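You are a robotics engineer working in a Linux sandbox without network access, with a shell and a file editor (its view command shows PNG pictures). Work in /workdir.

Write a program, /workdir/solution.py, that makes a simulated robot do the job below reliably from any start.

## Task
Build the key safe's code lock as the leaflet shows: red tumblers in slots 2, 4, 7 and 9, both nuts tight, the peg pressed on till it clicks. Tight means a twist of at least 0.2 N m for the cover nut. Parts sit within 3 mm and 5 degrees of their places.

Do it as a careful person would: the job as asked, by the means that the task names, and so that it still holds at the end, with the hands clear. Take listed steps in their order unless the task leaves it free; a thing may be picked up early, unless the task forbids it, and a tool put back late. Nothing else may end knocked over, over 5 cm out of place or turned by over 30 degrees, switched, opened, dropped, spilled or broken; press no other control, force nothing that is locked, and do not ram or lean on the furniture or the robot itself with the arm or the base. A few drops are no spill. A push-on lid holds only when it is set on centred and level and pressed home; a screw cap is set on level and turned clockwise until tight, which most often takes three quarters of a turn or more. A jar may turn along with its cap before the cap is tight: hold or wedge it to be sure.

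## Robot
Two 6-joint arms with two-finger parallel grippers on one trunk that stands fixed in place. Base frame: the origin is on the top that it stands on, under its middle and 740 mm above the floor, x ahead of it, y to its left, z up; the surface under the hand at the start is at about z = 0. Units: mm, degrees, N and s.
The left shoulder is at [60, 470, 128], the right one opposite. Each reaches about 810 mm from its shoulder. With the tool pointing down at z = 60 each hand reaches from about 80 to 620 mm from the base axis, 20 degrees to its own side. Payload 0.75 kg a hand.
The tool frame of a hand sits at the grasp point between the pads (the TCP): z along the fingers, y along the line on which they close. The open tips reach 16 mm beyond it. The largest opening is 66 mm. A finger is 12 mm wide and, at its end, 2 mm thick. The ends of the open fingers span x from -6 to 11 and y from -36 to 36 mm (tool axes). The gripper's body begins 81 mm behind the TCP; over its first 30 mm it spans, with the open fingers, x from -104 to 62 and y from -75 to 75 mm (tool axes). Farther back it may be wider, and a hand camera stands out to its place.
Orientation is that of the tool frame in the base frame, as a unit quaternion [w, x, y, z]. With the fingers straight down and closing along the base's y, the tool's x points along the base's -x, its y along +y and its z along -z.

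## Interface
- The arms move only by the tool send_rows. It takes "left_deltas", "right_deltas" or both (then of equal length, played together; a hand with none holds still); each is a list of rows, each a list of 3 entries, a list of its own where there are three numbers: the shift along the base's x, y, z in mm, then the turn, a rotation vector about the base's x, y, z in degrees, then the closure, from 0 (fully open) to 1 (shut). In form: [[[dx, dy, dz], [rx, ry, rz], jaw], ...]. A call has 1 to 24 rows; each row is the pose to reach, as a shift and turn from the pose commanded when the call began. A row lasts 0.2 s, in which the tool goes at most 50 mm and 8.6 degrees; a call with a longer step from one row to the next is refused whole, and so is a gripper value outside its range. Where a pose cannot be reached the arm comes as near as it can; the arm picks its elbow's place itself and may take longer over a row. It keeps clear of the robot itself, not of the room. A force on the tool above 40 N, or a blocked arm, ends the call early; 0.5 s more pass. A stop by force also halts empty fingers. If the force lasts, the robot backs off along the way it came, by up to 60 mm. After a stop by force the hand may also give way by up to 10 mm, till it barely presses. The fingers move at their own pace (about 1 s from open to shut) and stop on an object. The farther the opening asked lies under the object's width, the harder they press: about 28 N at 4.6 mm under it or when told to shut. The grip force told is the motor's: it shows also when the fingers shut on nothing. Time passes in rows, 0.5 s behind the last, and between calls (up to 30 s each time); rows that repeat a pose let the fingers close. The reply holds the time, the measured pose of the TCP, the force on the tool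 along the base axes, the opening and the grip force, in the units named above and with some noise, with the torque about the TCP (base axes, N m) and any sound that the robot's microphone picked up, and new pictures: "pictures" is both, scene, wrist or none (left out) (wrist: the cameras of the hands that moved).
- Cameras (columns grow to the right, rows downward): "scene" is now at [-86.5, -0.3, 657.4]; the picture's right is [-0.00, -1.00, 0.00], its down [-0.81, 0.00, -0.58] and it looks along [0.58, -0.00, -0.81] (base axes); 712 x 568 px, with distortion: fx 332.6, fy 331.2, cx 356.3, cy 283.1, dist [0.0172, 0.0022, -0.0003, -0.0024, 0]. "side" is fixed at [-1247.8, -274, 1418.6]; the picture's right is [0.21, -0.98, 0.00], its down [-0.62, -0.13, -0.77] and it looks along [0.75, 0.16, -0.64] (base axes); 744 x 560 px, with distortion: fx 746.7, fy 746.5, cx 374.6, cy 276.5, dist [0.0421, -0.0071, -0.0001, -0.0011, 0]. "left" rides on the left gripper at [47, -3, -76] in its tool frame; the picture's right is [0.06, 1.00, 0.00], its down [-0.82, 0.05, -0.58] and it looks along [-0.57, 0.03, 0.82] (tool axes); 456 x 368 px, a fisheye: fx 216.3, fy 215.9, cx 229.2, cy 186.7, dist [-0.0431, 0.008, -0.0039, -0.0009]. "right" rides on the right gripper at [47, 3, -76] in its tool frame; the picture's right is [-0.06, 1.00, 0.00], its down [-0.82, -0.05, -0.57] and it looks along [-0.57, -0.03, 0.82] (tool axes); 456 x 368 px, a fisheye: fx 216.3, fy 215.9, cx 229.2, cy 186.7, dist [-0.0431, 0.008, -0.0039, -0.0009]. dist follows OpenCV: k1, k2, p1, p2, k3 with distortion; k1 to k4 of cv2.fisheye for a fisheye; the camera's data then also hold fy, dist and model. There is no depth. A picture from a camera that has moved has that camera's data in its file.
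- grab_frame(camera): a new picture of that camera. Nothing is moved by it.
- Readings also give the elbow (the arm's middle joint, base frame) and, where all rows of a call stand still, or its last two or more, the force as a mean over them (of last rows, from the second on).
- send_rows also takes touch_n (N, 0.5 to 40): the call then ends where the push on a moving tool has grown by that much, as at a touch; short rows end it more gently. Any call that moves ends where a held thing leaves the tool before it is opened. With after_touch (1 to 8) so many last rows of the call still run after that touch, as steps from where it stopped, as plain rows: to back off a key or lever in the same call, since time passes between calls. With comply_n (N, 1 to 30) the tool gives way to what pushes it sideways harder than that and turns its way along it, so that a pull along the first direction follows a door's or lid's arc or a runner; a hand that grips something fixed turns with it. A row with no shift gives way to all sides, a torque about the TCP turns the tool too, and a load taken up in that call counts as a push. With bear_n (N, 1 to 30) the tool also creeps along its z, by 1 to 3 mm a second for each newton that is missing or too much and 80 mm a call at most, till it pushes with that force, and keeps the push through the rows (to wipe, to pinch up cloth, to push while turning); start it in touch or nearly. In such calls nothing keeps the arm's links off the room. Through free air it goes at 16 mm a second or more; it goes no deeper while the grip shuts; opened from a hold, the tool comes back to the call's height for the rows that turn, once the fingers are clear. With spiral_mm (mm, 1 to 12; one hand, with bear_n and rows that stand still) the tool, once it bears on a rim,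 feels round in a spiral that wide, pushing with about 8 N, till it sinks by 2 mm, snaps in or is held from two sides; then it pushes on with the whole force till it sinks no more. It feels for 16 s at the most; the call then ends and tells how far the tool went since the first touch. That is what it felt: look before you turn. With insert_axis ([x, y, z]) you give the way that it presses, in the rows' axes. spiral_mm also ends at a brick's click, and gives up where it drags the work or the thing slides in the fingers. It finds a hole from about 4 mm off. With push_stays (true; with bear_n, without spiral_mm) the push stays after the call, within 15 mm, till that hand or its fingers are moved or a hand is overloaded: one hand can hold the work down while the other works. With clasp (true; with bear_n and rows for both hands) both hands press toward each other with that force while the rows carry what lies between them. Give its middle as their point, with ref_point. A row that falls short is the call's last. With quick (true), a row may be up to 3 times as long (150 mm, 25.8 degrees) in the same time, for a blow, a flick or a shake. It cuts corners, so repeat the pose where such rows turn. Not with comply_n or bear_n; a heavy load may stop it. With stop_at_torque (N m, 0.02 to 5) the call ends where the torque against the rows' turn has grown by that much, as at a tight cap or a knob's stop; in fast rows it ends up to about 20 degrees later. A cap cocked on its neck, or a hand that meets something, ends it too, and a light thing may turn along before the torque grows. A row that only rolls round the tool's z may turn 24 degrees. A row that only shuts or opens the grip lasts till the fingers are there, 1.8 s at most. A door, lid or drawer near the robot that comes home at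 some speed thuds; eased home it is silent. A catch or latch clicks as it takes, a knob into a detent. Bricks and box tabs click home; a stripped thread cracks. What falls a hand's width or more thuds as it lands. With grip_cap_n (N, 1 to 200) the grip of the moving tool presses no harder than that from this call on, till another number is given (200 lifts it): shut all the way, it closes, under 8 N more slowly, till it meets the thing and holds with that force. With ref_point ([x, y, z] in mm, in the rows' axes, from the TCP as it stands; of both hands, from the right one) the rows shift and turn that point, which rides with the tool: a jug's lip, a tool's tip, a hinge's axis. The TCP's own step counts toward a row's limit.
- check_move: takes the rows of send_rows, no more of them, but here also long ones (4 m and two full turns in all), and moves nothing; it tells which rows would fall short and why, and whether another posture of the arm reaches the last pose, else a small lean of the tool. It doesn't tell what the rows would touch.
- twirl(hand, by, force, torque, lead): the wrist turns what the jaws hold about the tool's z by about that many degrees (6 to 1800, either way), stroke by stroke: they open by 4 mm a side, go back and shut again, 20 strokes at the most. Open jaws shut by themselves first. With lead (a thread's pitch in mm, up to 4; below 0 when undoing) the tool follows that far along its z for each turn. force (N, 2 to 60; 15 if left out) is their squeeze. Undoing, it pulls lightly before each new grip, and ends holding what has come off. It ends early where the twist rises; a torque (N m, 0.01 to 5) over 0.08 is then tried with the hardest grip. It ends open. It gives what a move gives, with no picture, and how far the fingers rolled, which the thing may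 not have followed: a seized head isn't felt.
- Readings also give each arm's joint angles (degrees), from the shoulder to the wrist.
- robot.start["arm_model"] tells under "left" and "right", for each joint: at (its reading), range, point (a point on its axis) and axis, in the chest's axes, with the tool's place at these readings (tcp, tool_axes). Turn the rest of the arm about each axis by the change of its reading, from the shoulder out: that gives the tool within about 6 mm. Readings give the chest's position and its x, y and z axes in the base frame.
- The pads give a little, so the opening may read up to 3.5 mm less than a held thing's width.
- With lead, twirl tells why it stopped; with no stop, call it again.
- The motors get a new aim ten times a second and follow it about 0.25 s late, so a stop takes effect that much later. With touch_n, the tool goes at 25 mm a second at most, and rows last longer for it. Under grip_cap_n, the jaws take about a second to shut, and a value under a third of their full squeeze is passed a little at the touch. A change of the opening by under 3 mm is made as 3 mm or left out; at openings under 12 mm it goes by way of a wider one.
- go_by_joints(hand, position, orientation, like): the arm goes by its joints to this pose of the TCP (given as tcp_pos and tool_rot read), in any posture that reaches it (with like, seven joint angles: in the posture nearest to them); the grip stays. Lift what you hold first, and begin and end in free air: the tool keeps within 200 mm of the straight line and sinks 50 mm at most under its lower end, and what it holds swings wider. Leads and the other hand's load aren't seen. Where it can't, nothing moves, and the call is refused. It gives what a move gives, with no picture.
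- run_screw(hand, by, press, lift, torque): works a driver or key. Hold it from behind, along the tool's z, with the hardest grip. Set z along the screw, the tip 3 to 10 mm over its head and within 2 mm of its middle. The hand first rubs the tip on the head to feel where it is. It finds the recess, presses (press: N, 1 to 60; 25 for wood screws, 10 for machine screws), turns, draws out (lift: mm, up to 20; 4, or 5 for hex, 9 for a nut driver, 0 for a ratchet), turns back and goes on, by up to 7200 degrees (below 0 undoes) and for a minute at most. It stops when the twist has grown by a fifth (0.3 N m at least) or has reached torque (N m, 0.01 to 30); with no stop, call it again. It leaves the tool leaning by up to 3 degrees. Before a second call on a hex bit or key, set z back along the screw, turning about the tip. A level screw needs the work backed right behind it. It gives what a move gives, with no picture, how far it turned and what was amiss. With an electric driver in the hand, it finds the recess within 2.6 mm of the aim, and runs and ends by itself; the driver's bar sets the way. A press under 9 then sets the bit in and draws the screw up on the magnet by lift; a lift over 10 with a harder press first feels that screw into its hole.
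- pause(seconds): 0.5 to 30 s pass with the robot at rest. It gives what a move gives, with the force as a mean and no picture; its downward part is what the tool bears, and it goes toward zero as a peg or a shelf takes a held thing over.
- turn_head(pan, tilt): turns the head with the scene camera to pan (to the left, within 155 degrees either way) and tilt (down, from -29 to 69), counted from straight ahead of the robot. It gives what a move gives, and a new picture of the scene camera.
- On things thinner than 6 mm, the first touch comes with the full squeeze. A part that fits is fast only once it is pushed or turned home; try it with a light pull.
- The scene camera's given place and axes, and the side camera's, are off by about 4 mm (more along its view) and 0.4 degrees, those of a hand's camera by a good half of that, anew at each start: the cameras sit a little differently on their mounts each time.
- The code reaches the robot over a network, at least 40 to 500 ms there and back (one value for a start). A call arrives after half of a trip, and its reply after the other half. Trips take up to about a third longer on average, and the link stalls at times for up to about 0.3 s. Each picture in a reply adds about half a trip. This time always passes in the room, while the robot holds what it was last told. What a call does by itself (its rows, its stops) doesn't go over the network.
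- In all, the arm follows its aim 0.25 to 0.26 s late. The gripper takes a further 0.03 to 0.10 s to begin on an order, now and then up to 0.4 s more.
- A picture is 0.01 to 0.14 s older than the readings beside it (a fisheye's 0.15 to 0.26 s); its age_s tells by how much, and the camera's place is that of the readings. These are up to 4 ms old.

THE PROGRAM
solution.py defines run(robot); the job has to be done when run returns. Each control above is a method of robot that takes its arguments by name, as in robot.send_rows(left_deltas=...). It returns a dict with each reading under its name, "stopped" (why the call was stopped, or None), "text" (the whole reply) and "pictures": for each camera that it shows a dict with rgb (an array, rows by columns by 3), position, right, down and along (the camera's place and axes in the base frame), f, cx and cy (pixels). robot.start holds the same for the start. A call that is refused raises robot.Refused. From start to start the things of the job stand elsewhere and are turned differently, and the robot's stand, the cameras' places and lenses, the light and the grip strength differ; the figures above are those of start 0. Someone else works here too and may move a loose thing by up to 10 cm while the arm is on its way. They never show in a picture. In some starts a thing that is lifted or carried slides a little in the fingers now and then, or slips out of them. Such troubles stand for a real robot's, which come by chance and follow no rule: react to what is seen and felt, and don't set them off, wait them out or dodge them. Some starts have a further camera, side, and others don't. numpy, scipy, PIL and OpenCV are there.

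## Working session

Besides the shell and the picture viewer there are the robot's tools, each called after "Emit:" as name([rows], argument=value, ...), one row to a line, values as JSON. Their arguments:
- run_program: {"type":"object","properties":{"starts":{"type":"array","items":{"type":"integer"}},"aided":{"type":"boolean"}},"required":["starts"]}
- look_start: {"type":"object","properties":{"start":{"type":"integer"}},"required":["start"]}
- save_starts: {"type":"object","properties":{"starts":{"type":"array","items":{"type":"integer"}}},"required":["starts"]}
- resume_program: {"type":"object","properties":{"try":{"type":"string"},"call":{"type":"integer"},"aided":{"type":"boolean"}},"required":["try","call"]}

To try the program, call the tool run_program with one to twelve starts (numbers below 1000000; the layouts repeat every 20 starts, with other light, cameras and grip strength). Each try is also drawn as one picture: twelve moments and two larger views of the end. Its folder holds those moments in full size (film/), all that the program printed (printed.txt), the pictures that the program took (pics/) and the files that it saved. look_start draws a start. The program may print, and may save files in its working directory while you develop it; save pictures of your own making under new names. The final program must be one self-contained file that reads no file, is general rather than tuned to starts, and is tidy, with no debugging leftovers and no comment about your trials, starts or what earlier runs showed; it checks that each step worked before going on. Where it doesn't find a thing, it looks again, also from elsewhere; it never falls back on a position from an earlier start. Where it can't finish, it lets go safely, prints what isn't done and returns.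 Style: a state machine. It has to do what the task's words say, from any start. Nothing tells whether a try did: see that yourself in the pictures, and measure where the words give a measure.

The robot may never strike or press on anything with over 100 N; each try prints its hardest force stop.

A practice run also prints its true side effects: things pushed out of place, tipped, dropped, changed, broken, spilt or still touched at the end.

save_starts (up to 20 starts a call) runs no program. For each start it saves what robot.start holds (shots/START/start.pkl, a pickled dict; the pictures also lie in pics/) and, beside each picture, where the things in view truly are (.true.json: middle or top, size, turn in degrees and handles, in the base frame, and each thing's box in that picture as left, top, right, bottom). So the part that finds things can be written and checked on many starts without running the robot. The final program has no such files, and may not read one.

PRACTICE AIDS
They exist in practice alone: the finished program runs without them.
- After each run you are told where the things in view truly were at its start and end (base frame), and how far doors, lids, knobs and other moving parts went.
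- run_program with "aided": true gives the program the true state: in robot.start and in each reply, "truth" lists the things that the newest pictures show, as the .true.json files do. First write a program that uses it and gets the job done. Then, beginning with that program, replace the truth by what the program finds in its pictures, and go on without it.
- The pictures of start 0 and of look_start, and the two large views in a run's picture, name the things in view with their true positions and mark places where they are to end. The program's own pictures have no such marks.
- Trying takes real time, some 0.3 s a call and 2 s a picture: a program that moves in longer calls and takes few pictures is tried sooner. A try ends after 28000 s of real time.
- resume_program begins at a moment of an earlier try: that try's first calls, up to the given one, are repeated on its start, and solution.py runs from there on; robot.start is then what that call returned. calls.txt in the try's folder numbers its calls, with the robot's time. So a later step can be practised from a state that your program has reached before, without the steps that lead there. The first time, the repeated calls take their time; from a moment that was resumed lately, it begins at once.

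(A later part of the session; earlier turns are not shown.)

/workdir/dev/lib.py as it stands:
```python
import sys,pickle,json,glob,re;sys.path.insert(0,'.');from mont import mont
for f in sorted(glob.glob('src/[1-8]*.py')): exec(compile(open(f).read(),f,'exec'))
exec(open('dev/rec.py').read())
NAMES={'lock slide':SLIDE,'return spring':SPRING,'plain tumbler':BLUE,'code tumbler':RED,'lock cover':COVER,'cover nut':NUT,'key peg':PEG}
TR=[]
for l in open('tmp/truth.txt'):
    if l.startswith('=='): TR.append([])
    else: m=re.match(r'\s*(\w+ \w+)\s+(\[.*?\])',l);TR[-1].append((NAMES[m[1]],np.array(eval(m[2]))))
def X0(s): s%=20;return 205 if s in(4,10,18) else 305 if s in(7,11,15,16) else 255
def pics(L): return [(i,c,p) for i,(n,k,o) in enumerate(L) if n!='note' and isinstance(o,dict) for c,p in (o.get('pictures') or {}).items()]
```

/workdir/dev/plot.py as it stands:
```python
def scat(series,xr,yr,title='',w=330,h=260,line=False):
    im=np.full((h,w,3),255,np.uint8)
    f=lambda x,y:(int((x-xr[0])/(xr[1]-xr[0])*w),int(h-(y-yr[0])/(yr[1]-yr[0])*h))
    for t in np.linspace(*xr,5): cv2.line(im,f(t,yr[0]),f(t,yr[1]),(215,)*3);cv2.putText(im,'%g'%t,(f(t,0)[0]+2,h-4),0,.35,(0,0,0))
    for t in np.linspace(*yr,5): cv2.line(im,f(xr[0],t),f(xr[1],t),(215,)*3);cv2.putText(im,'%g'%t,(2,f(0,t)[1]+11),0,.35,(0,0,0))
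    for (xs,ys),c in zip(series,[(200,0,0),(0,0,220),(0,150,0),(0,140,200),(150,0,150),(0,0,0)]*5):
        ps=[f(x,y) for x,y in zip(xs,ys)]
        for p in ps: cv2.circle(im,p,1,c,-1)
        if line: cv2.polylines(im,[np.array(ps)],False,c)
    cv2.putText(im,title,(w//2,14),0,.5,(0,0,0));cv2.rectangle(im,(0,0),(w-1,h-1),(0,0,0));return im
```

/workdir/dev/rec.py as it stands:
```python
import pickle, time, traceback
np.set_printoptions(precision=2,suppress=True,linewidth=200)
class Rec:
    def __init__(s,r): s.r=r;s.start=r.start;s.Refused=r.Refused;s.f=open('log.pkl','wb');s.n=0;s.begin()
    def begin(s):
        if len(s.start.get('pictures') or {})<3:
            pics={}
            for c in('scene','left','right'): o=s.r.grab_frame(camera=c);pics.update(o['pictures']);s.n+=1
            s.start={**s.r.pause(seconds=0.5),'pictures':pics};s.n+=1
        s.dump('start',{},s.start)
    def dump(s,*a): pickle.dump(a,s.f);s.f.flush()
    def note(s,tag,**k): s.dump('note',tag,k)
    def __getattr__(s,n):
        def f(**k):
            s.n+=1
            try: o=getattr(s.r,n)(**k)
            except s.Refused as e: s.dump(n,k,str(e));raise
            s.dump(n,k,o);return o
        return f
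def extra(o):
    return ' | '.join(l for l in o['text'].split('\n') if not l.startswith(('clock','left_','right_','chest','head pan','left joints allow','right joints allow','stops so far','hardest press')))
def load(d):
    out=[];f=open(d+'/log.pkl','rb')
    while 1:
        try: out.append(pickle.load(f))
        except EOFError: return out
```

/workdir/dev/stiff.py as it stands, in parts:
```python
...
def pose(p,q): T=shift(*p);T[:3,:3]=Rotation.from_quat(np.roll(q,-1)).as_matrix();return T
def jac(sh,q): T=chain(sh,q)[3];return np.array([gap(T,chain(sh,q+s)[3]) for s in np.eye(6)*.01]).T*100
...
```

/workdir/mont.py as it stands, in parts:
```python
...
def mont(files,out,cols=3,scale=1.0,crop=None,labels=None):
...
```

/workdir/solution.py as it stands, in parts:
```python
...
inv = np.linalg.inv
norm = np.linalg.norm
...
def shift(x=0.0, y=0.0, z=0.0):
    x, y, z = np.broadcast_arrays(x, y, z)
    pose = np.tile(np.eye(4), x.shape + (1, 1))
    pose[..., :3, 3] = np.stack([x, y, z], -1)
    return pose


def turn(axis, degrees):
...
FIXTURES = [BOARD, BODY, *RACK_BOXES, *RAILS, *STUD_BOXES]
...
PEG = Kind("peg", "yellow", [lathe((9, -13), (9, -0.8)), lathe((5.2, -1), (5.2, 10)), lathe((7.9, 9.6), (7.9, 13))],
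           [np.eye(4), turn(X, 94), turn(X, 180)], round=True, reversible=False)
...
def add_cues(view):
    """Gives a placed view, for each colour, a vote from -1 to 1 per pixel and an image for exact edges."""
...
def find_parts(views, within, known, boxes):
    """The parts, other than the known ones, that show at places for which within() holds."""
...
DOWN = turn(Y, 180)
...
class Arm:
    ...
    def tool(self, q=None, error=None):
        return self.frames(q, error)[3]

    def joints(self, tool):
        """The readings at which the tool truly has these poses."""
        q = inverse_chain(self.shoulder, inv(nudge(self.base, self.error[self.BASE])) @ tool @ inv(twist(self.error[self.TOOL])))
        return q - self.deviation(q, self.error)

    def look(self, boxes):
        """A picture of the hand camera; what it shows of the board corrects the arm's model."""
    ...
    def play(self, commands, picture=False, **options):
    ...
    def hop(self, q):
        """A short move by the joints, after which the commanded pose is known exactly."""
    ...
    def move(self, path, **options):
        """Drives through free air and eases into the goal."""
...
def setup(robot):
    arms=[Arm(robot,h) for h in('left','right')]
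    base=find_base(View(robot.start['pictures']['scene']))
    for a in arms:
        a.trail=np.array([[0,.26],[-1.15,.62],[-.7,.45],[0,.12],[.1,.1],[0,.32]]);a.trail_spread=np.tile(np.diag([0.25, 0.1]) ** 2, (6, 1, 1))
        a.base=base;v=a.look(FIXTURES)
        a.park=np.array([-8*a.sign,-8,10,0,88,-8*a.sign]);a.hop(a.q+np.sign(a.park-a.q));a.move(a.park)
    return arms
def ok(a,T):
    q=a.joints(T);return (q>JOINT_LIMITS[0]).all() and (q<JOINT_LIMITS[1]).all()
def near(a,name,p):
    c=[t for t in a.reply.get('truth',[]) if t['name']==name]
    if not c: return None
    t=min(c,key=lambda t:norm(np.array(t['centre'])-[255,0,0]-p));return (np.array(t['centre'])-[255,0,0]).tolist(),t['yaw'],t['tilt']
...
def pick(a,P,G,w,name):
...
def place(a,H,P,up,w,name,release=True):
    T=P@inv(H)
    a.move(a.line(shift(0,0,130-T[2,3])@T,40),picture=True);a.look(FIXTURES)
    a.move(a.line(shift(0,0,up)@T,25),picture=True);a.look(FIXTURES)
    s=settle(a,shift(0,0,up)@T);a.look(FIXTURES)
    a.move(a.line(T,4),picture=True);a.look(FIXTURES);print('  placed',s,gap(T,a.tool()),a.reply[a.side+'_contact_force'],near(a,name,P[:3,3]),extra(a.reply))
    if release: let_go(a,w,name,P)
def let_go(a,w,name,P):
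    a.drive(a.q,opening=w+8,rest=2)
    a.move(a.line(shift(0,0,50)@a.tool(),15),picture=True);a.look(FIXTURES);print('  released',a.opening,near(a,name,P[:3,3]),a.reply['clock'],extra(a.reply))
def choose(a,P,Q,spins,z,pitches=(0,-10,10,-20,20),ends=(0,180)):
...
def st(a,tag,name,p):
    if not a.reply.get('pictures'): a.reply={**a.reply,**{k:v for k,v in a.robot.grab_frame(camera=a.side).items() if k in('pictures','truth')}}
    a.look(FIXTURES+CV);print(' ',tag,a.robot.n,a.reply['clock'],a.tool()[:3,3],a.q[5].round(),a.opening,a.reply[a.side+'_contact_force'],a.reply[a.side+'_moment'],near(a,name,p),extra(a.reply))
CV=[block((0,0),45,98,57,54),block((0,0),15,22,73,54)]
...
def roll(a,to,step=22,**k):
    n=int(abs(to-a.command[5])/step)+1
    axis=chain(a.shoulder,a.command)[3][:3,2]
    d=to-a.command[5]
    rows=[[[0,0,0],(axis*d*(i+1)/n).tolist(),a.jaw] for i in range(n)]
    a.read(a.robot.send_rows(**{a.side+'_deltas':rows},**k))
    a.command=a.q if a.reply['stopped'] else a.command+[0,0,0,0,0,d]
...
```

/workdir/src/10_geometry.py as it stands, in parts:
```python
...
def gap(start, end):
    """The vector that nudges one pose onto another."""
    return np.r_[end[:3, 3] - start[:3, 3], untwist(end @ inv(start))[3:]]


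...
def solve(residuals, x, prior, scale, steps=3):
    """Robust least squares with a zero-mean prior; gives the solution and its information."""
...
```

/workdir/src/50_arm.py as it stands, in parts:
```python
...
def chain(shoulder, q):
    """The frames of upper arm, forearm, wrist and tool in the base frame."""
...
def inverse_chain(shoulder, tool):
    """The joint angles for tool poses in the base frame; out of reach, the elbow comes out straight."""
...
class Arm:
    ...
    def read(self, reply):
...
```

View /workdir/tmp/a.png

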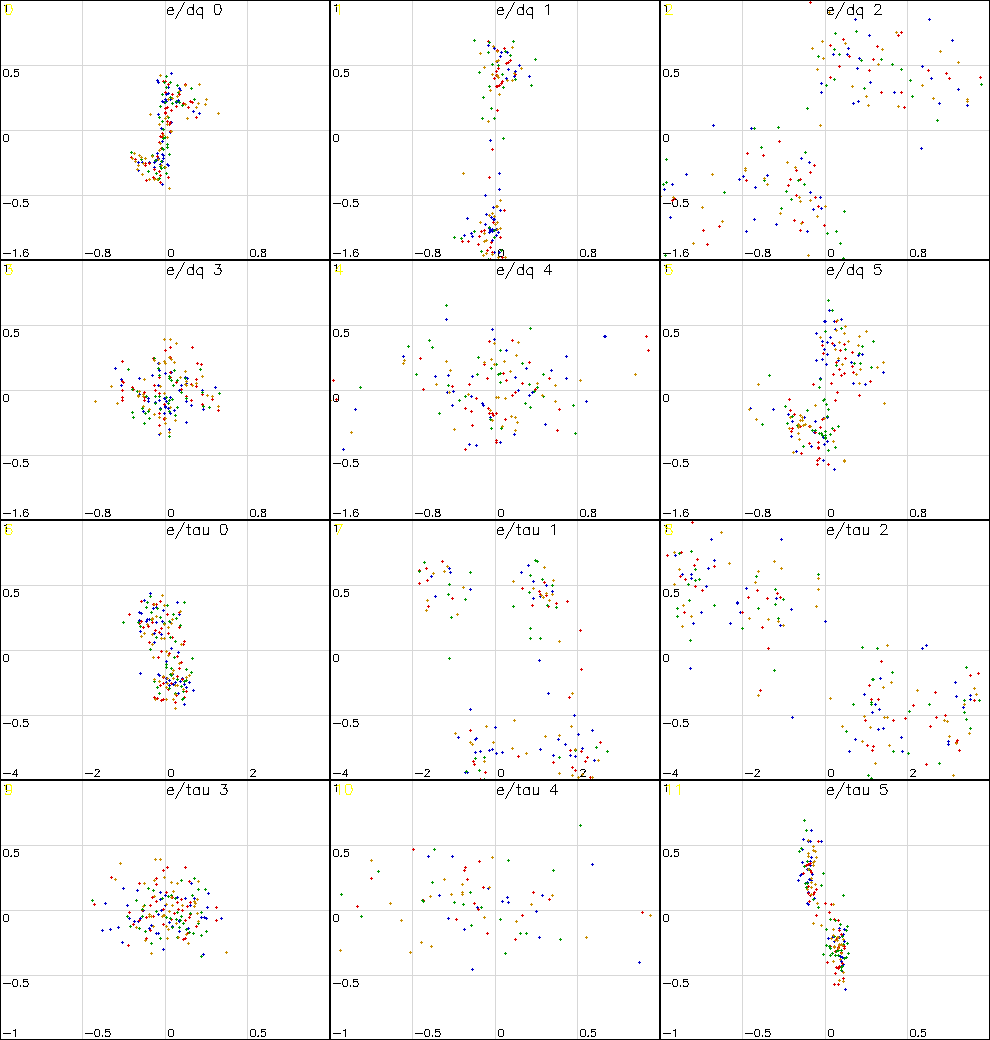

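```bash
cd /workdir && python - <<'E'
__name__='x';exec(open('dev/stiff.py').read())
np.set_printoptions(precision=3)
L=[o for n,k,o in load('runs/014_start0') if n!='note']
h='right';sh=np.array([60,-470,128.])
S=L[8:50]
P=np.array([pose(o[h+'_tcp_pos'],o[h+'_tool_rot']) for o in S]);print('pose sd',np.array([gap(P[0],p) for p in P]).std(0))
print('q sd',inverse_chain(sh,P).std(0),'joint sd',np.array([o[h+'_joint angles'] for o in S]).std(0),'elbow',np.array([o[h+'_elbow'] for o in S]).std(0))
for d in('runs/013_start0','runs/013_start20'):
  L=[o for n,k,o in load(d) if n!='note']
  for h,sg in(('left',1),('right',-1)):
    sh=np.array([60,470*sg,128.]);P=np.array([pose(o[h+'_tcp_pos'],o[h+'_tool_rot']) for o in L]);q=inverse_chain(sh,P);A=np.array([o[h+'_joint angles'] for o in L])[:,[0,1,3,4,5,6]]
    f=np.array([np.polyfit(A[:,j],q[:,j],1) for j in range(6)]);s=np.sign(f[:,0]);off=(q-A*s).mean(0);print(h,f[:,0],off,(q-A*s-off).std(0))
    E=np.array([o[h+'_elbow'] for o in L]);r=chain(sh,A*s+off)[1][:,:3,3]-E;print('   elbow',r.mean(0),r.std(0),'tcp',(chain(sh,A*s+off)[3]-P)[:,:3,3].std(0))
print(L[0]['arm_model']['left'])
E
```

```text
Traceback (most recent call last):
  File "<stdin>", line 6, in <module>
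KeyError: 'right_tcp_pos'
```

```bash
cd /workdir && python - <<'E'
__name__='x';exec(open('dev/stiff.py').read())
np.set_printoptions(precision=3)
L=[o for n,k,o in load('runs/014_start0') if n!='note' and 'right_tcp_pos' in o]
h='right';sh=np.array([60,-470,128.])
S=L[8:45]
P=np.array([pose(o[h+'_tcp_pos'],o[h+'_tool_rot']) for o in S]);print('pose sd',np.array([gap(P[0],p) for p in P]).std(0))
print('q sd',inverse_chain(sh,P).std(0),'joint sd',np.array([o[h+'_joint angles'] for o in S]).std(0),'elbow',np.array([o[h+'_elbow'] for o in S]).std(0))
for d in('runs/013_start0','runs/013_start20'):
  L=[o for n,k,o in load(d) if n!='note' and 'right_tcp_pos' in o]
  for h,sg in(('left',1),('right',-1)):
    sh=np.array([60,470*sg,128.]);P=np.array([pose(o[h+'_tcp_pos'],o[h+'_tool_rot']) for o in L]);q=inverse_chain(sh,P);A=np.array([o[h+'_joint angles'] for o in L])[:,[0,1,3,4,5,6]]
    f=np.array([np.polyfit(A[:,j],q[:,j],1) for j in range(6)]);s=np.sign(f[:,0]);off=(q-A*s).mean(0);print(h,f[:,0],off,(q-A*s-off).std(0))
    E=np.array([o[h+'_elbow'] for o in L]);r=chain(sh,A*s+off)[1][:,:3,3]-E;print('   elbow',r.mean(0),r.std(0),'tcp',(chain(sh,A*s+off)[3]-P)[:,:3,3].std(0))
E
```

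```text
pose sd [0.05  0.027 0.048 0.    0.    0.   ]
q sd [0.005 0.009 0.018 0.    0.009 0.005] joint sd [0.    0.048 0.    0.    0.    0.    0.   ] elbow [0. 0. 0.]
left [-1.001  1.001  0.999 -1.001  1.    -1.001] [  0.029  -0.029 -90.004   0.014  -0.009   0.005] [0.057 0.041 0.058 0.053 0.051 0.102]
   elbow [-0.102 -0.01  -0.28 ] [0.305 0.293 0.318] tcp [0.265 0.241 0.305]
right [1.001 1.    1.001 1.    0.999 1.   ] [ -0.008  -0.008 -89.957  -0.008  -0.023   0.101] [0.033 0.038 0.068 0.05  0.057 0.062]
   elbow [-0.45   0.012 -0.25 ] [0.392 0.208 0.32 ] tcp [0.215 0.166 0.277]
left [-1.     0.999  0.999 -1.003  1.002 -1.   ] [ -0.001   0.01  -90.019   0.018   0.005  -0.06 ] [0.029 0.046 0.069 0.053 0.065 0.063]
   elbow [ 0.187  0.001 -0.295] [0.346 0.213 0.343] tcp [0.195 0.158 0.218]
right [1.001 1.    1.001 1.002 0.999 1.001] [ -0.013  -0.016 -89.947  -0.011  -0.082  -0.005] [0.035 0.04  0.071 0.045 0.077 0.073]
   elbow [-0.345  0.064  0.143] [0.443 0.306 0.269] tcp [0.196 0.172 0.31 ]
```

```bash
cd /workdir && cat > dev/e7.py <<'E'
def inspect(a,p,kind,boxes):
    vs=[]
    for yaw,tilt in((0,15),(60,-25)):
        a.move(a.joints(shift(*p)@turn(Z,yaw*a.sign)@DOWN@turn(Y,tilt)@shift(0,0,-75)),picture=True);v=a.look(boxes);add_cues(v);vs.append(v)
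    ps=find_parts(vs,lambda x:norm(x[:,:2]-p[:2],axis=1)<100,[],boxes);ps=[x for x in ps if x.kind is kind]
    print([(x.kind.name,x.centre,x.pose[:3,2],round(x.score,2)) for x in ps]);return max(ps,key=lambda x:x.score)
def go(robot):
    o=robot.send_rows(right_deltas=[[[0,0,40],[0,0,0],0],[[0,0,80],[0,0,0],0],[[0,0,80],[0,0,0],0]],pictures='both');robot.start={**o,'pictures':{**robot.start['pictures'],**o['pictures']}}
    L,R=setup(robot);a=R
    p=inspect(a,np.array([69,-146,21]),PEG,FIXTURES+CV)
    u=p.pose[:3,2];P=shift(*p.centre)@turn(Z,np.degrees(np.arctan2(u[1],u[0])))@turn(Y,94)
    c=[]
    for s in(0,180):
      for lean in(35,):
        G=shift(0,0,-6)@turn(Y,lean-94)@turn(Z,s)@DOWN@shift(-4,0,-12)
        for e in range(0,360,20):
            Q=shift(110,-200,26)@turn(Z,e)
            if all(ok(a,shift(0,0,h)@x@G) for x in(P,Q) for h in(0,100)): c.append((norm(a.joints(P@G)-a.joints(Q@G)),s,e,G,Q))
    c=min(c,key=lambda c:c[0]+1000*(c[1]==180));print(c[:3]);G,Q=c[3:]
    H=pick(a,P,G,18,'key peg');place(a,H,Q,10,18,'key peg')
    t=near(a,'key peg',Q[:3,3]);p=inspect(a,np.array(t[0]),PEG,FIXTURES+CV);print('n',robot.n)
    P=shift(*p.centre)
    G,Q=choose(a,P,shift(0,0,80+13-6),range(0,360,30),-8,ends=range(0,360,30));H=pick(a,P,G,18,'key peg');place(a,H,Q,12,18,'key peg',False)
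    for k in range(1,9):
        a.move(a.joints(shift(0,0,-2*k)@Q@inv(H)),picture=True);st(a,'press','key peg',Q[:3,3])
        if 'click' in a.reply['text']: break
    a.move(a.joints(shift(0,0,.3)@a.tool()));let_go(a,18,'key peg',Q)
E
cat src/{10,20,30,40,50}*.py dev/rec.py dev/e[3-7].py > solution.py
```

```text
(no output)
```

Emit:
resume_program(try="014_start0", call=87, aided=true)

```text
start 0: the program ran to its end; ended at 270 s after 52 calls; force stops 0; side effects: none; picture: runs/018_start0/film.png
truly, at the start (base frame, mm): lock slide middle [416.0, -181.0, 24.0], turned -24.0 degrees; return spring middle [397.0, 124.0, 25.0], turned 28.0 degrees; plain tumbler middle [329.0, 371.0, 4.0], turned 177.0 degrees; code tumbler middle [342.0, 250.0, 26.0], turned 65.0 degrees; plain tumbler middle [163.0, 331.0, 26.0], turned -99.0 degrees; code tumbler middle [245.0, 275.0, 26.0], turned -170.0 degrees; plain tumbler middle [259.0, 185.0, 26.0], turned -20.0 degrees; plain tumbler middle [206.0, 121.0, 26.0], turned -105.0 degrees; code tumbler middle [274.0, 224.0, 26.0], turned 156.0 degrees; plain tumbler middle [111.0, 283.0, 7.0], turned 96.0 degrees; code tumbler middle [238.0, 141.0, 26.0], turned -153.0 degrees; plain tumbler middle [289.0, 342.0, 26.0], turned 131.0 degrees; lock cover middle [225.0, -235.0, 33.0], turned -90.0 degrees; cover nut middle [401.0, 56.0, 19.0], turned -105.0 degrees; cover nut middle [418.0, -287.0, 19.0], turned 5.0 degrees; key peg middle [324.0, -144.0, 21.0], turned -3.0 degrees
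truly, at the end (base frame, mm): return spring middle [436.0, 177.0, 19.0], turned 148.0 degrees; plain tumbler middle [329.0, 371.0, 4.0], turned 177.0 degrees; plain tumbler middle [163.0, 331.0, 26.0], turned -99.0 degrees; plain tumbler middle [259.0, 185.0, 26.0], turned -20.0 degrees; plain tumbler middle [206.0, 121.0, 26.0], turned -105.0 degrees; code tumbler middle [274.0, 224.0, 26.0], turned 156.0 degrees; plain tumbler middle [111.0, 283.0, 7.0], turned 96.0 degrees; code tumbler middle [238.0, 141.0, 26.0], turned -153.0 degrees; plain tumbler middle [289.0, 342.0, 26.0], turned 131.0 degrees; lock cover middle [256.0, 1.0, 67.0], turned -90.0 degrees; cover nut middle [401.0, 56.0, 19.0], turned -105.0 degrees; cover nut middle [418.0, -287.0, 19.0], turned 5.0 degrees; key peg middle [257.0, 3.0, 87.0], turned 138.0 degrees; lock case middle [255.0, 0.0, 42.0], turned -90.0 degrees; teal work board middle [300.0, 0.0, 11.0], turned -90.0 degrees; key safe lock leaflet middle [580.0, 15.0, 133.0], turned -90.0 degrees
truly, parts that move: letter box door of flat 7 turns from 0 (shut) to 88 (open) degrees: 0 at the start, 0 to 0 on the way, 0 at the end; letter flap of flat 7 turns from 0 (shut) to 80 (open) degrees: -0 at the start, -0 to -0 on the way, -0 at the end; letter box door of flat 5 turns from 0 (shut) to 88 (open) degrees: 0 at the start, 0 to 0 on the way, 0 at the end
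[('peg', array([  68.62, -146.04,   20.55]), array([ 1.  , -0.04, -0.07]), np.float64(0.88))]
(np.float64(124.26677801704427), 0, 280)
key peg grip (0, array([ 0.05,  0.41, -0.81])) 16.8 28.2 ([69.0, -146.0, 21.0], -72.0, 94)
  lifted 16.8 [  68.98 -145.49  122.66] ([69.0, -145.0, 124.0], -72.0, 94)
  placed (0, array([0.05, 0.24, 0.64])) [ 0.49  0.22 -0.29 -0.12 -0.17 -0.13] [0.9, 1.4, 3.7] ([111.0, -200.0, 26.0], 110.0, 0) 
  released 25.8 ([111.0, -200.0, 25.0], 110.0, 0) 213.8 
[('peg', array([ 110.38, -200.34,   25.24]), array([-0., -0.,  1.]), np.float64(0.9))]
n 25
pitch 0 (np.float64(14.024231287930585), 30, 30)
key peg grip (1, array([ 0.1 , -0.71, -0.09])) 16.8 27.9 ([111.0, -201.0, 25.0], 110.0, 0)
  lifted 16.8 [ 112.15 -199.59  123.33] ([112.0, -200.0, 123.0], 110.0, 0)
  placed (3, array([ 0.61, -0.34,  1.18])) [ 1.32 -0.56  4.78 -0.01 -0.17  0.06] [2.6, 3.2, 12.4] ([1.0, -1.0, 93.0], 140.0, 0) 
  press 42 252.4 [  2.92   2.66 100.21] 5.0 16.8 [1.8, 2.5, 14.0] [-0.28, 0.15, 0.12] ([2.0, -1.0, 93.0], 140.0, 0) 
  press 43 254.1 [  3.18   3.12 100.27] 5.0 16.8 [2.1, 1.1, 16.6] [-0.28, 0.24, 0.03] ([2.0, 0.0, 93.0], 140.0, 0) 
  press 44 256.1 [  3.12   2.99 100.15] 5.0 16.8 [-1.0, -3.0, 18.5] [-0.17, 0.12, 0.11] ([2.0, 0.0, 92.0], 140.0, 0) 
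  press 45 257.9 [  3.46   3.22 100.07] 5.0 16.8 [0.3, -0.5, 23.1] [-0.38, 0.22, 0.05] ([2.0, 0.0, 92.0], 140.0, 2) 
  press 46 259.6 [ 3.45  3.18 99.97] 5.0 16.8 [-2.7, -5.3, 22.3] [-0.25, 0.26, -0.06] ([2.0, 0.0, 92.0], 140.0, 2) 
  press 47 261.3 [ 3.23  5.98 91.97] 5.0 16.8 [-1.6, -3.7, 17.7] [-0.09, -0.02, 0.03] ([2.0, 3.0, 87.0], 138.0, 12) 
  press 48 263.1 [ 3.21  6.02 91.98] 5.0 16.8 [-2.4, -3.6, 18.7] [0.08, -0.06, -0.04] ([2.0, 3.0, 87.0], 138.0, 12) 
  press 49 264.9 [ 3.07  6.   91.76] 5.0 16.8 [-2.1, -4.3, 22.2] [-0.04, 0.15, 0.01] ([2.0, 3.0, 87.0], 138.0, 12) 
  released 25.8 ([2.0, 3.0, 87.0], 138.0, 12) 269.9
```

```bash
cd /workdir && cat > dev/e8.py <<'E'
def go(robot):
    L,R=setup(robot);a=R
    a.move(a.joints(shift(0,-50,170)@DOWN));a.move(a.joints(shift(0,0,120)@DOWN));a.hop(a.q)
    c0=a.command.copy()
    for k in range(6): a.play([c0]);robot.note('hold',j=-1,c=c0,q=a.q,A=a.reply['right_joint angles'],f=a.reply['right_contact_force'],m=a.reply['right_moment'])
    for j in range(6):
        amp=[.7,1.2,1.2,.8,.8,.8][j]
        for t in np.r_[np.arange(1,11),np.arange(9,-11,-1),np.arange(-9,5)]/10:
            c=c0+np.eye(6)[j]*amp*t;a.play([c]);robot.note('ramp',j=j,c=c,q=a.q,A=a.reply['right_joint angles'],f=a.reply['right_contact_force'],m=a.reply['right_moment'])
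E
cat src/{10,20,30,40,50}*.py dev/rec.py dev/e[3-8].py > solution.py
```

```text
(no output)
```

Emit:
run_program(starts=[0], aided=true)

```text
start 0: the program ran to its end; ended at 321 s after 277 calls; force stops 0; side effects: none; picture: runs/019_start0/film.png
truly, at the start (base frame, mm): lock slide middle [416.0, -181.0, 24.0], turned -24.0 degrees; return spring middle [397.0, 124.0, 25.0], turned 28.0 degrees; plain tumbler middle [329.0, 371.0, 4.0], turned 177.0 degrees; code tumbler middle [342.0, 250.0, 26.0], turned 65.0 degrees; plain tumbler middle [163.0, 331.0, 26.0], turned -99.0 degrees; code tumbler middle [245.0, 275.0, 26.0], turned -170.0 degrees; plain tumbler middle [259.0, 185.0, 26.0], turned -20.0 degrees; plain tumbler middle [206.0, 121.0, 26.0], turned -105.0 degrees; code tumbler middle [274.0, 224.0, 26.0], turned 156.0 degrees; plain tumbler middle [111.0, 283.0, 7.0], turned 96.0 degrees; code tumbler middle [238.0, 141.0, 26.0], turned -153.0 degrees; plain tumbler middle [289.0, 342.0, 26.0], turned 131.0 degrees; lock cover middle [225.0, -235.0, 33.0], turned -90.0 degrees; cover nut middle [401.0, 56.0, 19.0], turned -105.0 degrees; cover nut middle [418.0, -287.0, 19.0], turned 5.0 degrees; key peg middle [324.0, -144.0, 21.0], turned -3.0 degrees
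truly, at the end (base frame, mm): lock slide middle [416.0, -181.0, 24.0], turned -24.0 degrees; return spring middle [397.0, 124.0, 25.0], turned 28.0 degrees; plain tumbler middle [329.0, 371.0, 4.0], turned 177.0 degrees; code tumbler middle [342.0, 250.0, 26.0], turned 65.0 degrees; plain tumbler middle [163.0, 331.0, 26.0], turned -99.0 degrees; code tumbler middle [245.0, 275.0, 26.0], turned -170.0 degrees; plain tumbler middle [259.0, 185.0, 26.0], turned -20.0 degrees; plain tumbler middle [206.0, 121.0, 26.0], turned -105.0 degrees; code tumbler middle [274.0, 224.0, 26.0], turned 156.0 degrees; plain tumbler middle [111.0, 283.0, 7.0], turned 96.0 degrees; code tumbler middle [238.0, 141.0, 26.0], turned -153.0 degrees; plain tumbler middle [289.0, 342.0, 26.0], turned 131.0 degrees; lock cover middle [225.0, -235.0, 33.0], turned -90.0 degrees; cover nut middle [401.0, 56.0, 19.0], turned -105.0 degrees; cover nut middle [418.0, -287.0, 19.0], turned 5.0 degrees; key peg middle [324.0, -144.0, 21.0], turned -3.0 degrees
```

```bash
cd /workdir && python - <<'E'
__name__='x';exec(open('dev/stiff.py').read());exec(open('dev/plot.py').read())
N=[o for n,k,o in load('runs/019_start0') if n=='note'];c0,q0=N[0]['c'],N[0]['q']
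print(np.array([o['q']-q0 for o in N[:6]]))
ims=[]
for j in range(6):
    S=[o for o in N if o['j']==j];c=np.array([o['c']-c0 for o in S]);q=np.array([o['q']-q0 for o in S])
    ims.append(scat([(c[:,j],q[:,i]) for i in range(6)],(-1.2,1.2),(-1,1),'joint %d'%j,440,340,True))
mont(ims,'tmp/a.png',3)
E
```

```text
[[0. 0. 0. 0. 0. 0.]
 [0. 0. 0. 0. 0. 0.]
 [0. 0. 0. 0. 0. 0.]
 [0. 0. 0. 0. 0. 0.]
 [0. 0. 0. 0. 0. 0.]
 [0. 0. 0. 0. 0. 0.]]
```

View /workdir/tmp/a.png

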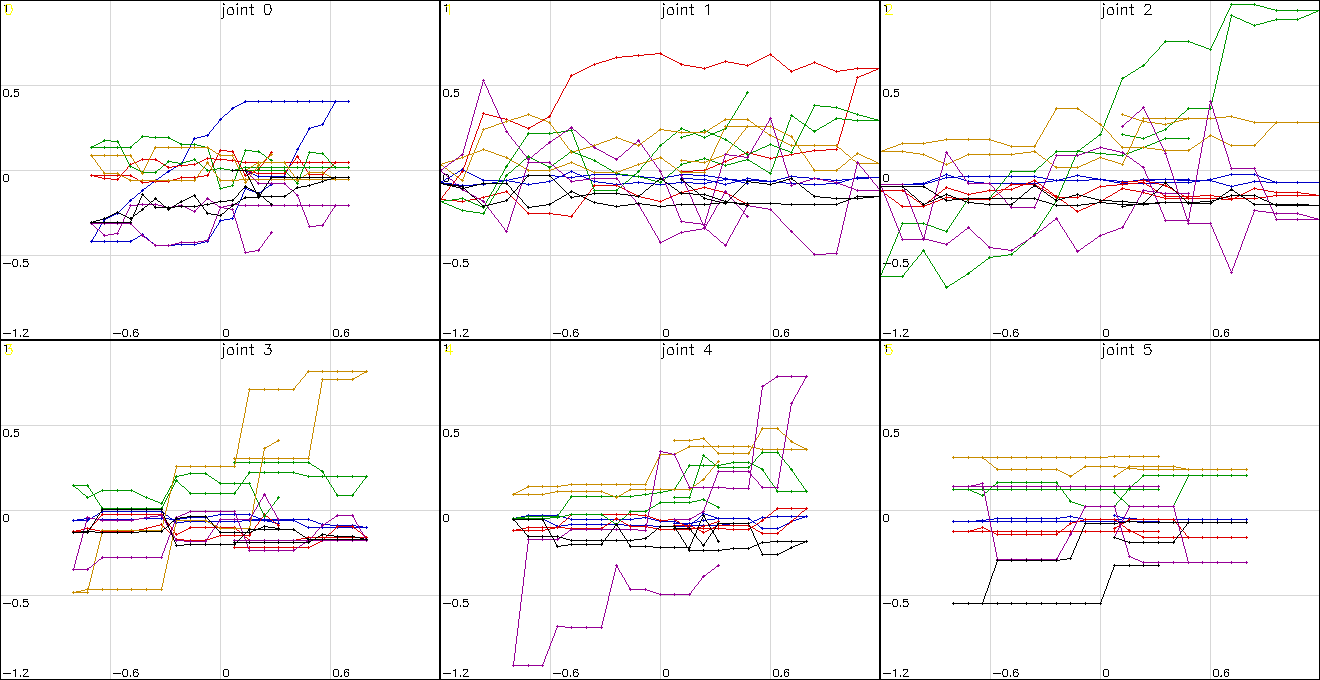

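```bash
cd /workdir && python - <<'E'
__name__='x';exec(open('dev/stiff.py').read());exec(open('dev/plot.py').read())
LL=load('runs/019_start0');N=[o for n,k,o in LL if n=='note'];c0,q0=N[0]['c'],N[0]['q'];sh=np.array([60,-470,128.]);J=jac(sh,q0);print(q0);print(J)
ims=[];T0=chain(sh,q0)[3]
for j in range(6):
    S=[o for o in N if o['j']==j];c=np.array([o['c']-c0 for o in S]);q=np.array([o['q']-q0 for o in S])
    tau=np.array([J.T@np.r_[np.array(o['f'])/1000*180/np.pi,o['m']] for o in S]);k=np.arange(len(S))
    A=(np.array([o['A'] for o in S])-N[0]['A'])[:,[0,1,3,4,5,6]]
    ims.append(scat([(k,c[:,j]),(k,q[:,j]),(k,-tau[:,j]/[1,3,3,.5,.5,.2][j]),(k,A[:,j]),(k,A[:,4])],(0,44),(-1.2,1.2),'joint %d'%j,440,280,True))
for j in (0,1,3):
    S=[o for o in N if o['j']==j];g=np.array([gap(T0,chain(sh,o['q'])[3]) for o in S])
    ims.append(scat([(k,g[:,i]) for i in range(3)],(0,44),(-6,6),'xyz %d'%j,440,280,True))
mont(ims,'tmp/a.png',3)
print([k for n,k,o in LL if n=='send_rows'][-3:]);print(np.diff([o['clock'] for n,k,o in LL if n=='send_rows'])[-130:-86])
E
```

```text
[ 67.94  33.21 -28.02  -0.92  85.79  65.38]
[[-8.22 -0.06 -1.49 -3.22 -1.31  0.  ]
 [ 3.39 -0.14 -3.67  1.3  -3.23  0.  ]
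 [ 0.   -8.89 -5.15 -0.06  0.06  0.  ]
 [-0.   -0.93 -0.93  0.37 -0.93  0.01]
 [ 0.    0.38  0.38  0.92  0.37 -0.02]
 [ 1.   -0.   -0.   -0.09 -0.02 -1.  ]]
[{'right_deltas': [[[0.0, 0.0, 0.0], [0.0012992032576828953, 0.00040640131375569767, -0.07998841734192802], 0.0]]}, {'right_deltas': [[[0.0, 0.0, 0.0], [0.0012992032576830692, 0.00040640131375569767, -0.07998841734194216], 0.0]]}, {'right_deltas': [[[0.0, 0.0, 0.0], [0.00129920325768292, 0.0004064013137554989, -0.07998841734192828], 0.0]]}]
[1.1 1.1 1.2 1.3 1.1 1.1 1.2 1.1 1.1 1.2 1.1 1.2 1.2 1.2 1.1 1.2 1.1 1.1 1.1 1.1 1.1 1.1 1.1 1.2 1.1 1.2 1.1 1.1 1.1 1.2 1.1 1.1 1.2 1.1 1.1 1.1 1.1 1.1 1.2 1.1 1.2 1.1 1.1 1.2]
```

View /workdir/tmp/a.png

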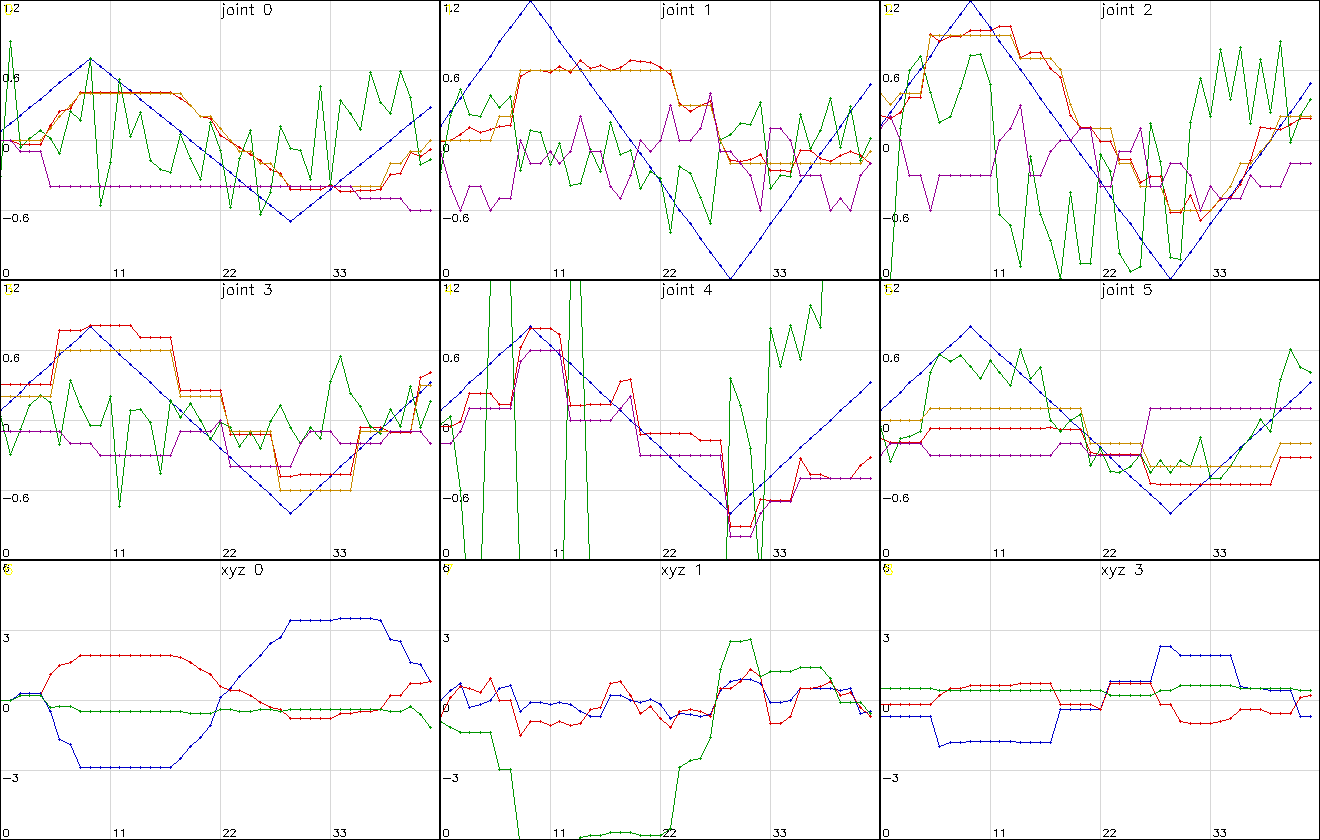

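```bash
cd /workdir && cat > dev/ikfit.py <<'E'
__name__='x';exec(open('dev/stiff.py').read());exec(open('dev/plot.py').read())
LL=load('runs/019_start0');N=[o for n,k,o in LL if n=='note'];c0,q0=N[0]['c'],N[0]['q'];sh=np.array([60,-470,128.]);J=jac(sh,q0)
Js=J.copy();Js[:3]*=180/np.pi/1000
C=np.array([o['c']-c0 for o in N]);A=np.array([o['A'] for o in N])[:,[0,1,3,4,5,6]]-[0,0,90,0,0,0]-c0;Qm=(A+np.array([o['q']-c0 for o in N]))/2
def sim(P,seedm):
    n=len(P);w,lam,tp,tr,gain=P[:,:5].T;band=P[:,5:11]
    W=np.ones((n,6));W[:,3:]=w[:,None];JW=W[:,:,None]*Js
    G=gain[:,None,None]*np.swapaxes(JW,1,2)@np.linalg.solve(JW@np.swapaxes(JW,1,2)+lam[:,None,None]**2*np.eye(6),JW)
    t=np.zeros((n,6));bias=np.array([0,1.05,.6,0,0,0]);q=np.tile(Qm[0],(n,1));out=[];pc=C[0]
    for c in C:
        for cc in((c+pc)/2,c):
            if seedm: t=q.copy()
            for it in range(12):
                e=(cc-t)@J.T;act=(norm(e[:,:3],axis=1)>tp)|(norm(e[:,3:],axis=1)>tr)
                if not act.any(): break
                t[act]+=np.einsum('nij,nj->ni',G[act],(cc-t)[act])
            q=np.clip(q,t+bias-band,t+bias+band)
        pc=c;out.append(q)
    return np.array(out)
rng=np.random.default_rng(0)
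lo=np.log([.01,.002,.05,.1,.4,.2,.45,.3,.01,.01,.2]);hi=np.log([1,.2,2,1,1,.35,.75,.6,.3,.3,.45])
for seedm in(0,1):
    X_=rng.uniform(lo,hi,(3000,11));keep=np.zeros((0,11));kl=np.zeros(0)
    for g in range(6):
        r=sim(np.exp(X_),seedm)-Qm[:,None];r-=r.mean(0);l=np.abs(r).mean(0).sum(1)
        keep=np.vstack([keep,X_]);kl=np.r_[kl,l];i=kl.argsort()[:40];keep,kl=keep[i],kl[i]
        X_=(keep[rng.integers(0,40,1200)]+rng.normal(size=(1200,11))*(hi-lo)*.08*.7**g).clip(lo,hi)
    r=sim(np.exp(keep[:1]),seedm)[:,0]-Qm;np.set_printoptions(precision=3);print(seedm,kl[:3],r.std(0));print(np.exp(keep[:4]))
r=sim(np.array([[1,1e-4,.001,.001,1,.28,.6,.45,.08,.08,.32]]),0)[:,0]-Qm;print('ideal',r.std(0),np.abs(r-r.mean(0)).mean(0).sum())
np.set_printoptions(precision=2)
for i in range(6+44*4,6+44*5-12): print(C[i,4].round(2),A[i,1:5],N[i]['f'])
E
time python dev/ikfit.py
```

```text
0 [0.428 0.429 0.429] [0.015 0.075 0.13  0.096 0.199 0.06 ]
[[0.82  0.002 0.612 0.197 0.509 0.263 0.654 0.428 0.08  0.01  0.391]
 [0.734 0.002 0.529 0.193 0.59  0.279 0.661 0.458 0.097 0.011 0.435]
 [1.    0.002 0.557 0.23  0.555 0.266 0.663 0.454 0.091 0.01  0.403]
 [0.766 0.002 0.606 0.198 0.513 0.256 0.659 0.426 0.087 0.011 0.397]]
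1 [0.422 0.422 0.422] [0.016 0.037 0.141 0.103 0.206 0.063]
[[0.263 0.017 2.    0.326 0.702 0.261 0.749 0.488 0.194 0.057 0.45 ]
 [0.23  0.014 1.985 0.282 0.703 0.269 0.749 0.488 0.214 0.062 0.449]
 [0.439 0.02  2.    0.355 0.708 0.27  0.75  0.487 0.199 0.06  0.45 ]
 [0.298 0.021 1.886 0.294 0.701 0.262 0.75  0.479 0.193 0.063 0.443]]
ideal [0.019 0.113 0.129 0.106 0.206 0.08 ] 0.47123651776184594
0.08 [ 0.92  0.63  0.25 -0.03] [0.1, -0.1, 0.9]
0.16 [ 0.92  0.63  0.25 -0.03] [0.1, 0.1, -0.5]
0.24 [0.92 0.83 0.25 0.07] [-0.7, -1.8, -0.5]
0.32 [0.92 0.83 0.25 0.27] [-1.7, -5.1, -1.8]
0.4 [0.92 0.83 0.25 0.27] [-2.4, -4.5, -2.0]
0.48 [0.92 0.83 0.25 0.27] [2.2, 3.5, 1.7]
0.56 [0.92 0.83 0.25 0.27] [2.1, 4.2, 1.1]
0.64 [0.92 0.83 0.25 0.27] [1.5, 3.8, 0.0]
0.72 [0.92 0.83 0.25 0.67] [-1.3, -4.5, -2.4]
0.8 [0.92 0.83 0.25 0.77] [-1.5, -3.6, -1.6]
0.72 [0.92 0.83 0.25 0.77] [-2.7, -4.6, -1.6]
0.64 [0.92 0.83 0.25 0.77] [-2.0, -4.8, -1.7]
0.56 [0.92 0.83 0.25 0.77] [-3.1, -8.6, -2.7]
0.48 [0.92 0.83 0.15 0.17] [1.7, 4.1, 0.6]
0.4 [0.92 0.83 0.15 0.17] [1.6, 4.1, 1.1]
0.32 [0.92 0.83 0.15 0.17] [-1.8, -4.3, -0.9]
0.24 [0.92 0.83 0.15 0.17] [-1.1, -4.5, -1.0]
0.16 [0.92 0.83 0.15 0.17] [-1.0, -4.0, -0.9]
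0.08 [0.92 0.73 0.15 0.27] [-4.9, -10.3, -2.8]
0.0 [0.92 0.73 0.15 0.37] [-4.3, -10.1, -3.6]
-0.08 [ 0.92  0.73  0.05 -0.13] [-1.0, -3.0, -0.3]
-0.16 [ 0.92  0.73  0.05 -0.13] [-2.1, -2.8, 0.3]
-0.24 [ 0.92  0.73  0.05 -0.13] [-2.6, -8.0, -2.5]
-0.32 [ 0.92  0.73  0.05 -0.13] [-2.1, -7.8, -1.3]
-0.4 [ 0.92  0.73  0.05 -0.13] [-2.9, -7.4, -1.7]
-0.48 [ 0.92  0.73  0.05 -0.13] [-2.4, -7.1, -2.3]
-0.56 [ 0.92  0.53  0.05 -0.13] [-4.4, -11.2, -1.9]
-0.64 [ 0.92  0.53  0.05 -0.13] [-4.3, -12.0, -3.1]
-0.72 [ 0.92  0.53  0.05 -0.13] [-4.7, -11.3, -2.4]
-0.8 [ 0.92  0.53 -0.05 -0.83] [-0.1, 1.1, 1.2]
-0.72 [ 0.92  0.53 -0.05 -0.83] [-0.2, 0.4, 0.0]
-0.64 [ 0.92  0.53 -0.05 -0.83] [-0.4, -0.5, 0.9]
real	0m7.350s
user	0m7.352s
sys	0m0.184s
```

```bash
cd /workdir && cat > dev/e8.py <<'E'
def exact(a,c):
    pose=chain(a.shoulder,c)[3];s=-a.sign
    a.read(a.robot.go_by_joints(hand=a.side,position=pose[:3,3].tolist(),like=[float(x) for x in(s*c[0],c[1],0,c[2]+90,s*c[3],c[4],s*c[5])],orientation=np.roll(Rotation.from_matrix(pose[:3,:3]).as_quat(),1).tolist()));a.command=c
def go(robot):
    L,R=setup(robot);a=R
    a.move(a.joints(shift(0,-50,170)@DOWN));a.move(a.joints(shift(0,0,120)@DOWN));a.hop(a.q)
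    c0=a.command.copy()
    for k in range(6): exact(a,c0);robot.note('hold',j=-1,c=c0,q=a.q,A=a.reply['right_joint angles'],f=a.reply['right_contact_force'],m=a.reply['right_moment'])
    for j in range(6):
        amp=[.7,1.2,1.2,.8,.8,.8][j]
        for t in np.r_[np.arange(1,8),np.arange(6,-8,-1),np.arange(-6,2)]/7:
            c=c0+np.eye(6)[j]*amp*t;exact(a,c);robot.note('ramp',j=j,c=c,q=a.q,A=a.reply['right_joint angles'],f=a.reply['right_contact_force'],m=a.reply['right_moment'])
E
cat src/{10,20,30,40,50}*.py dev/rec.py dev/e[3-8].py > solution.py
```

```text
(no output)
```

Emit:
run_program(starts=[0], aided=true)

```text
start 0: the program ran to its end; ended at 217 s after 187 calls; force stops 0; side effects: none; picture: runs/020_start0/film.png
truly, at the start (base frame, mm): lock slide middle [416.0, -181.0, 24.0], turned -24.0 degrees; return spring middle [397.0, 124.0, 25.0], turned 28.0 degrees; plain tumbler middle [329.0, 371.0, 4.0], turned 177.0 degrees; code tumbler middle [342.0, 250.0, 26.0], turned 65.0 degrees; plain tumbler middle [163.0, 331.0, 26.0], turned -99.0 degrees; code tumbler middle [245.0, 275.0, 26.0], turned -170.0 degrees; plain tumbler middle [259.0, 185.0, 26.0], turned -20.0 degrees; plain tumbler middle [206.0, 121.0, 26.0], turned -105.0 degrees; code tumbler middle [274.0, 224.0, 26.0], turned 156.0 degrees; plain tumbler middle [111.0, 283.0, 7.0], turned 96.0 degrees; code tumbler middle [238.0, 141.0, 26.0], turned -153.0 degrees; plain tumbler middle [289.0, 342.0, 26.0], turned 131.0 degrees; lock cover middle [225.0, -235.0, 33.0], turned -90.0 degrees; cover nut middle [401.0, 56.0, 19.0], turned -105.0 degrees; cover nut middle [418.0, -287.0, 19.0], turned 5.0 degrees; key peg middle [324.0, -144.0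, 21.0], turned -3.0 degrees
truly, at the end (base frame, mm): lock slide middle [416.0, -181.0, 24.0], turned -24.0 degrees; return spring middle [397.0, 124.0, 25.0], turned 28.0 degrees; plain tumbler middle [329.0, 371.0, 4.0], turned 177.0 degrees; code tumbler middle [342.0, 250.0, 26.0], turned 65.0 degrees; plain tumbler middle [163.0, 331.0, 26.0], turned -99.0 degrees; code tumbler middle [245.0, 275.0, 26.0], turned -170.0 degrees; plain tumbler middle [259.0, 185.0, 26.0], turned -20.0 degrees; plain tumbler middle [206.0, 121.0, 26.0], turned -105.0 degrees; code tumbler middle [274.0, 224.0, 26.0], turned 156.0 degrees; plain tumbler middle [111.0, 283.0, 7.0], turned 96.0 degrees; code tumbler middle [238.0, 141.0, 26.0], turned -153.0 degrees; plain tumbler middle [289.0, 342.0, 26.0], turned 131.0 degrees; lock cover middle [225.0, -235.0, 33.0], turned -90.0 degrees; cover nut middle [401.0, 56.0, 19.0], turned -105.0 degrees; cover nut middle [418.0, -287.0, 19.0], turned 5.0 degrees; key peg middle [324.0, -144.0, 21.0], turned -3.0 degrees
```

```bash
cd /workdir && python - <<'E'
__name__='x';exec(open('dev/stiff.py').read());exec(open('dev/plot.py').read())
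N=[o for n,k,o in load('runs/020_start0') if n=='note'];c0,q0=N[0]['c'],N[0]['q']
ims=[]
for j in range(6):
    S=[o for o in N if o['j']==j];c=np.array([o['c']-c0 for o in S]);q=np.array([o['q']-q0 for o in S])
    ims.append(scat([(c[:,j],q[:,i]) for i in range(6)],(-1.2,1.2),(-1,1),'joint %d'%j,340,240,True))
mont(ims,'tmp/a.png',3)
E
```

```text
(no output)
```

View /workdir/tmp/a.png

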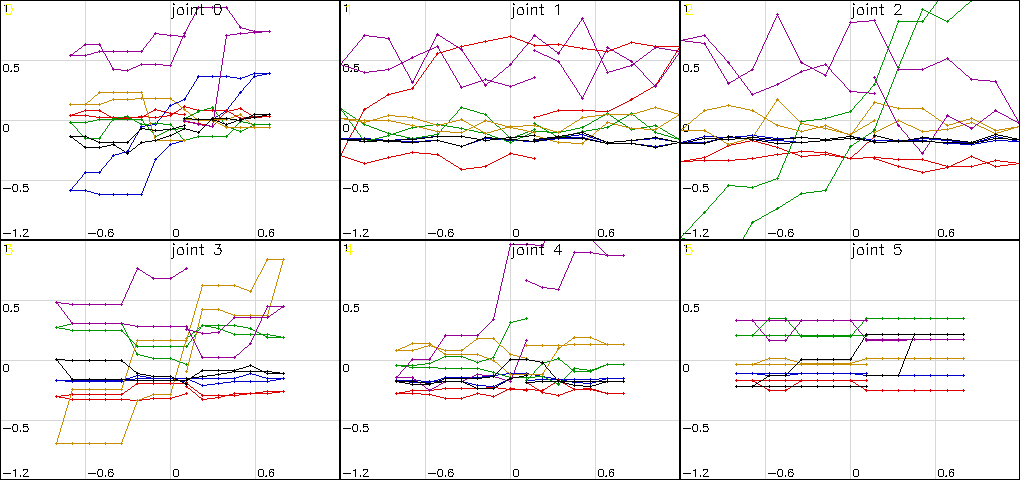

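```bash
cd /workdir && cat > dev/quant.py <<'E'
__name__='x';exec(open('dev/stiff.py').read());exec(open('dev/plot.py').read())
sh=np.array([60,-470,128.]);R=[]
for d in('019','020'):
    N=[o for n,k,o in load(f'runs/{d}_start0') if n=='note'];c0,q0=N[0]['c'],N[0]['q'];J=jac(sh,q0)
    C=np.array([o['c'] for o in N]);A=np.array([o['A'] for o in N])[:,[0,1,3,4,5,6]]-[0,0,90,0,0,0];Q=(A+np.array([o['q'] for o in N]))/2
    e=(Q-C)*[0,0,0,1,1,0];e[:,:3]=-np.linalg.solve(J[:3,:3],J[:3]@e.T).T
    cm=np.array([gap(DOWN,T) for T in chain(sh,C)[3]]);R.append((cm,cm+e@J.T,np.array([o['j'] for o in N])))
ims=[]
for cm,t,j in R:
    for a in(3,4): ims.append(scat([(cm[j==i,a]-cm[0,a].round(),t[j==i,a]-cm[0,a].round()) for i in range(6)],(-1.6,1.6),(-1.6,1.6),'axis %d'%a,420,420))
    ims.append(scat([(t[j==i,3]-cm[0,3].round(),t[j==i,4]-cm[0,4].round()) for i in range(6)],(-1.6,1.6),(-1.6,1.6),'target rx ry',420,420));print(cm[0])
mont(ims,'tmp/a.png',3)
E
python dev/quant.py
```

```text
[254.95   3.15 131.35   0.27  -0.94   2.76]
[256.08   1.57 131.64   0.17  -0.91   2.62]
```

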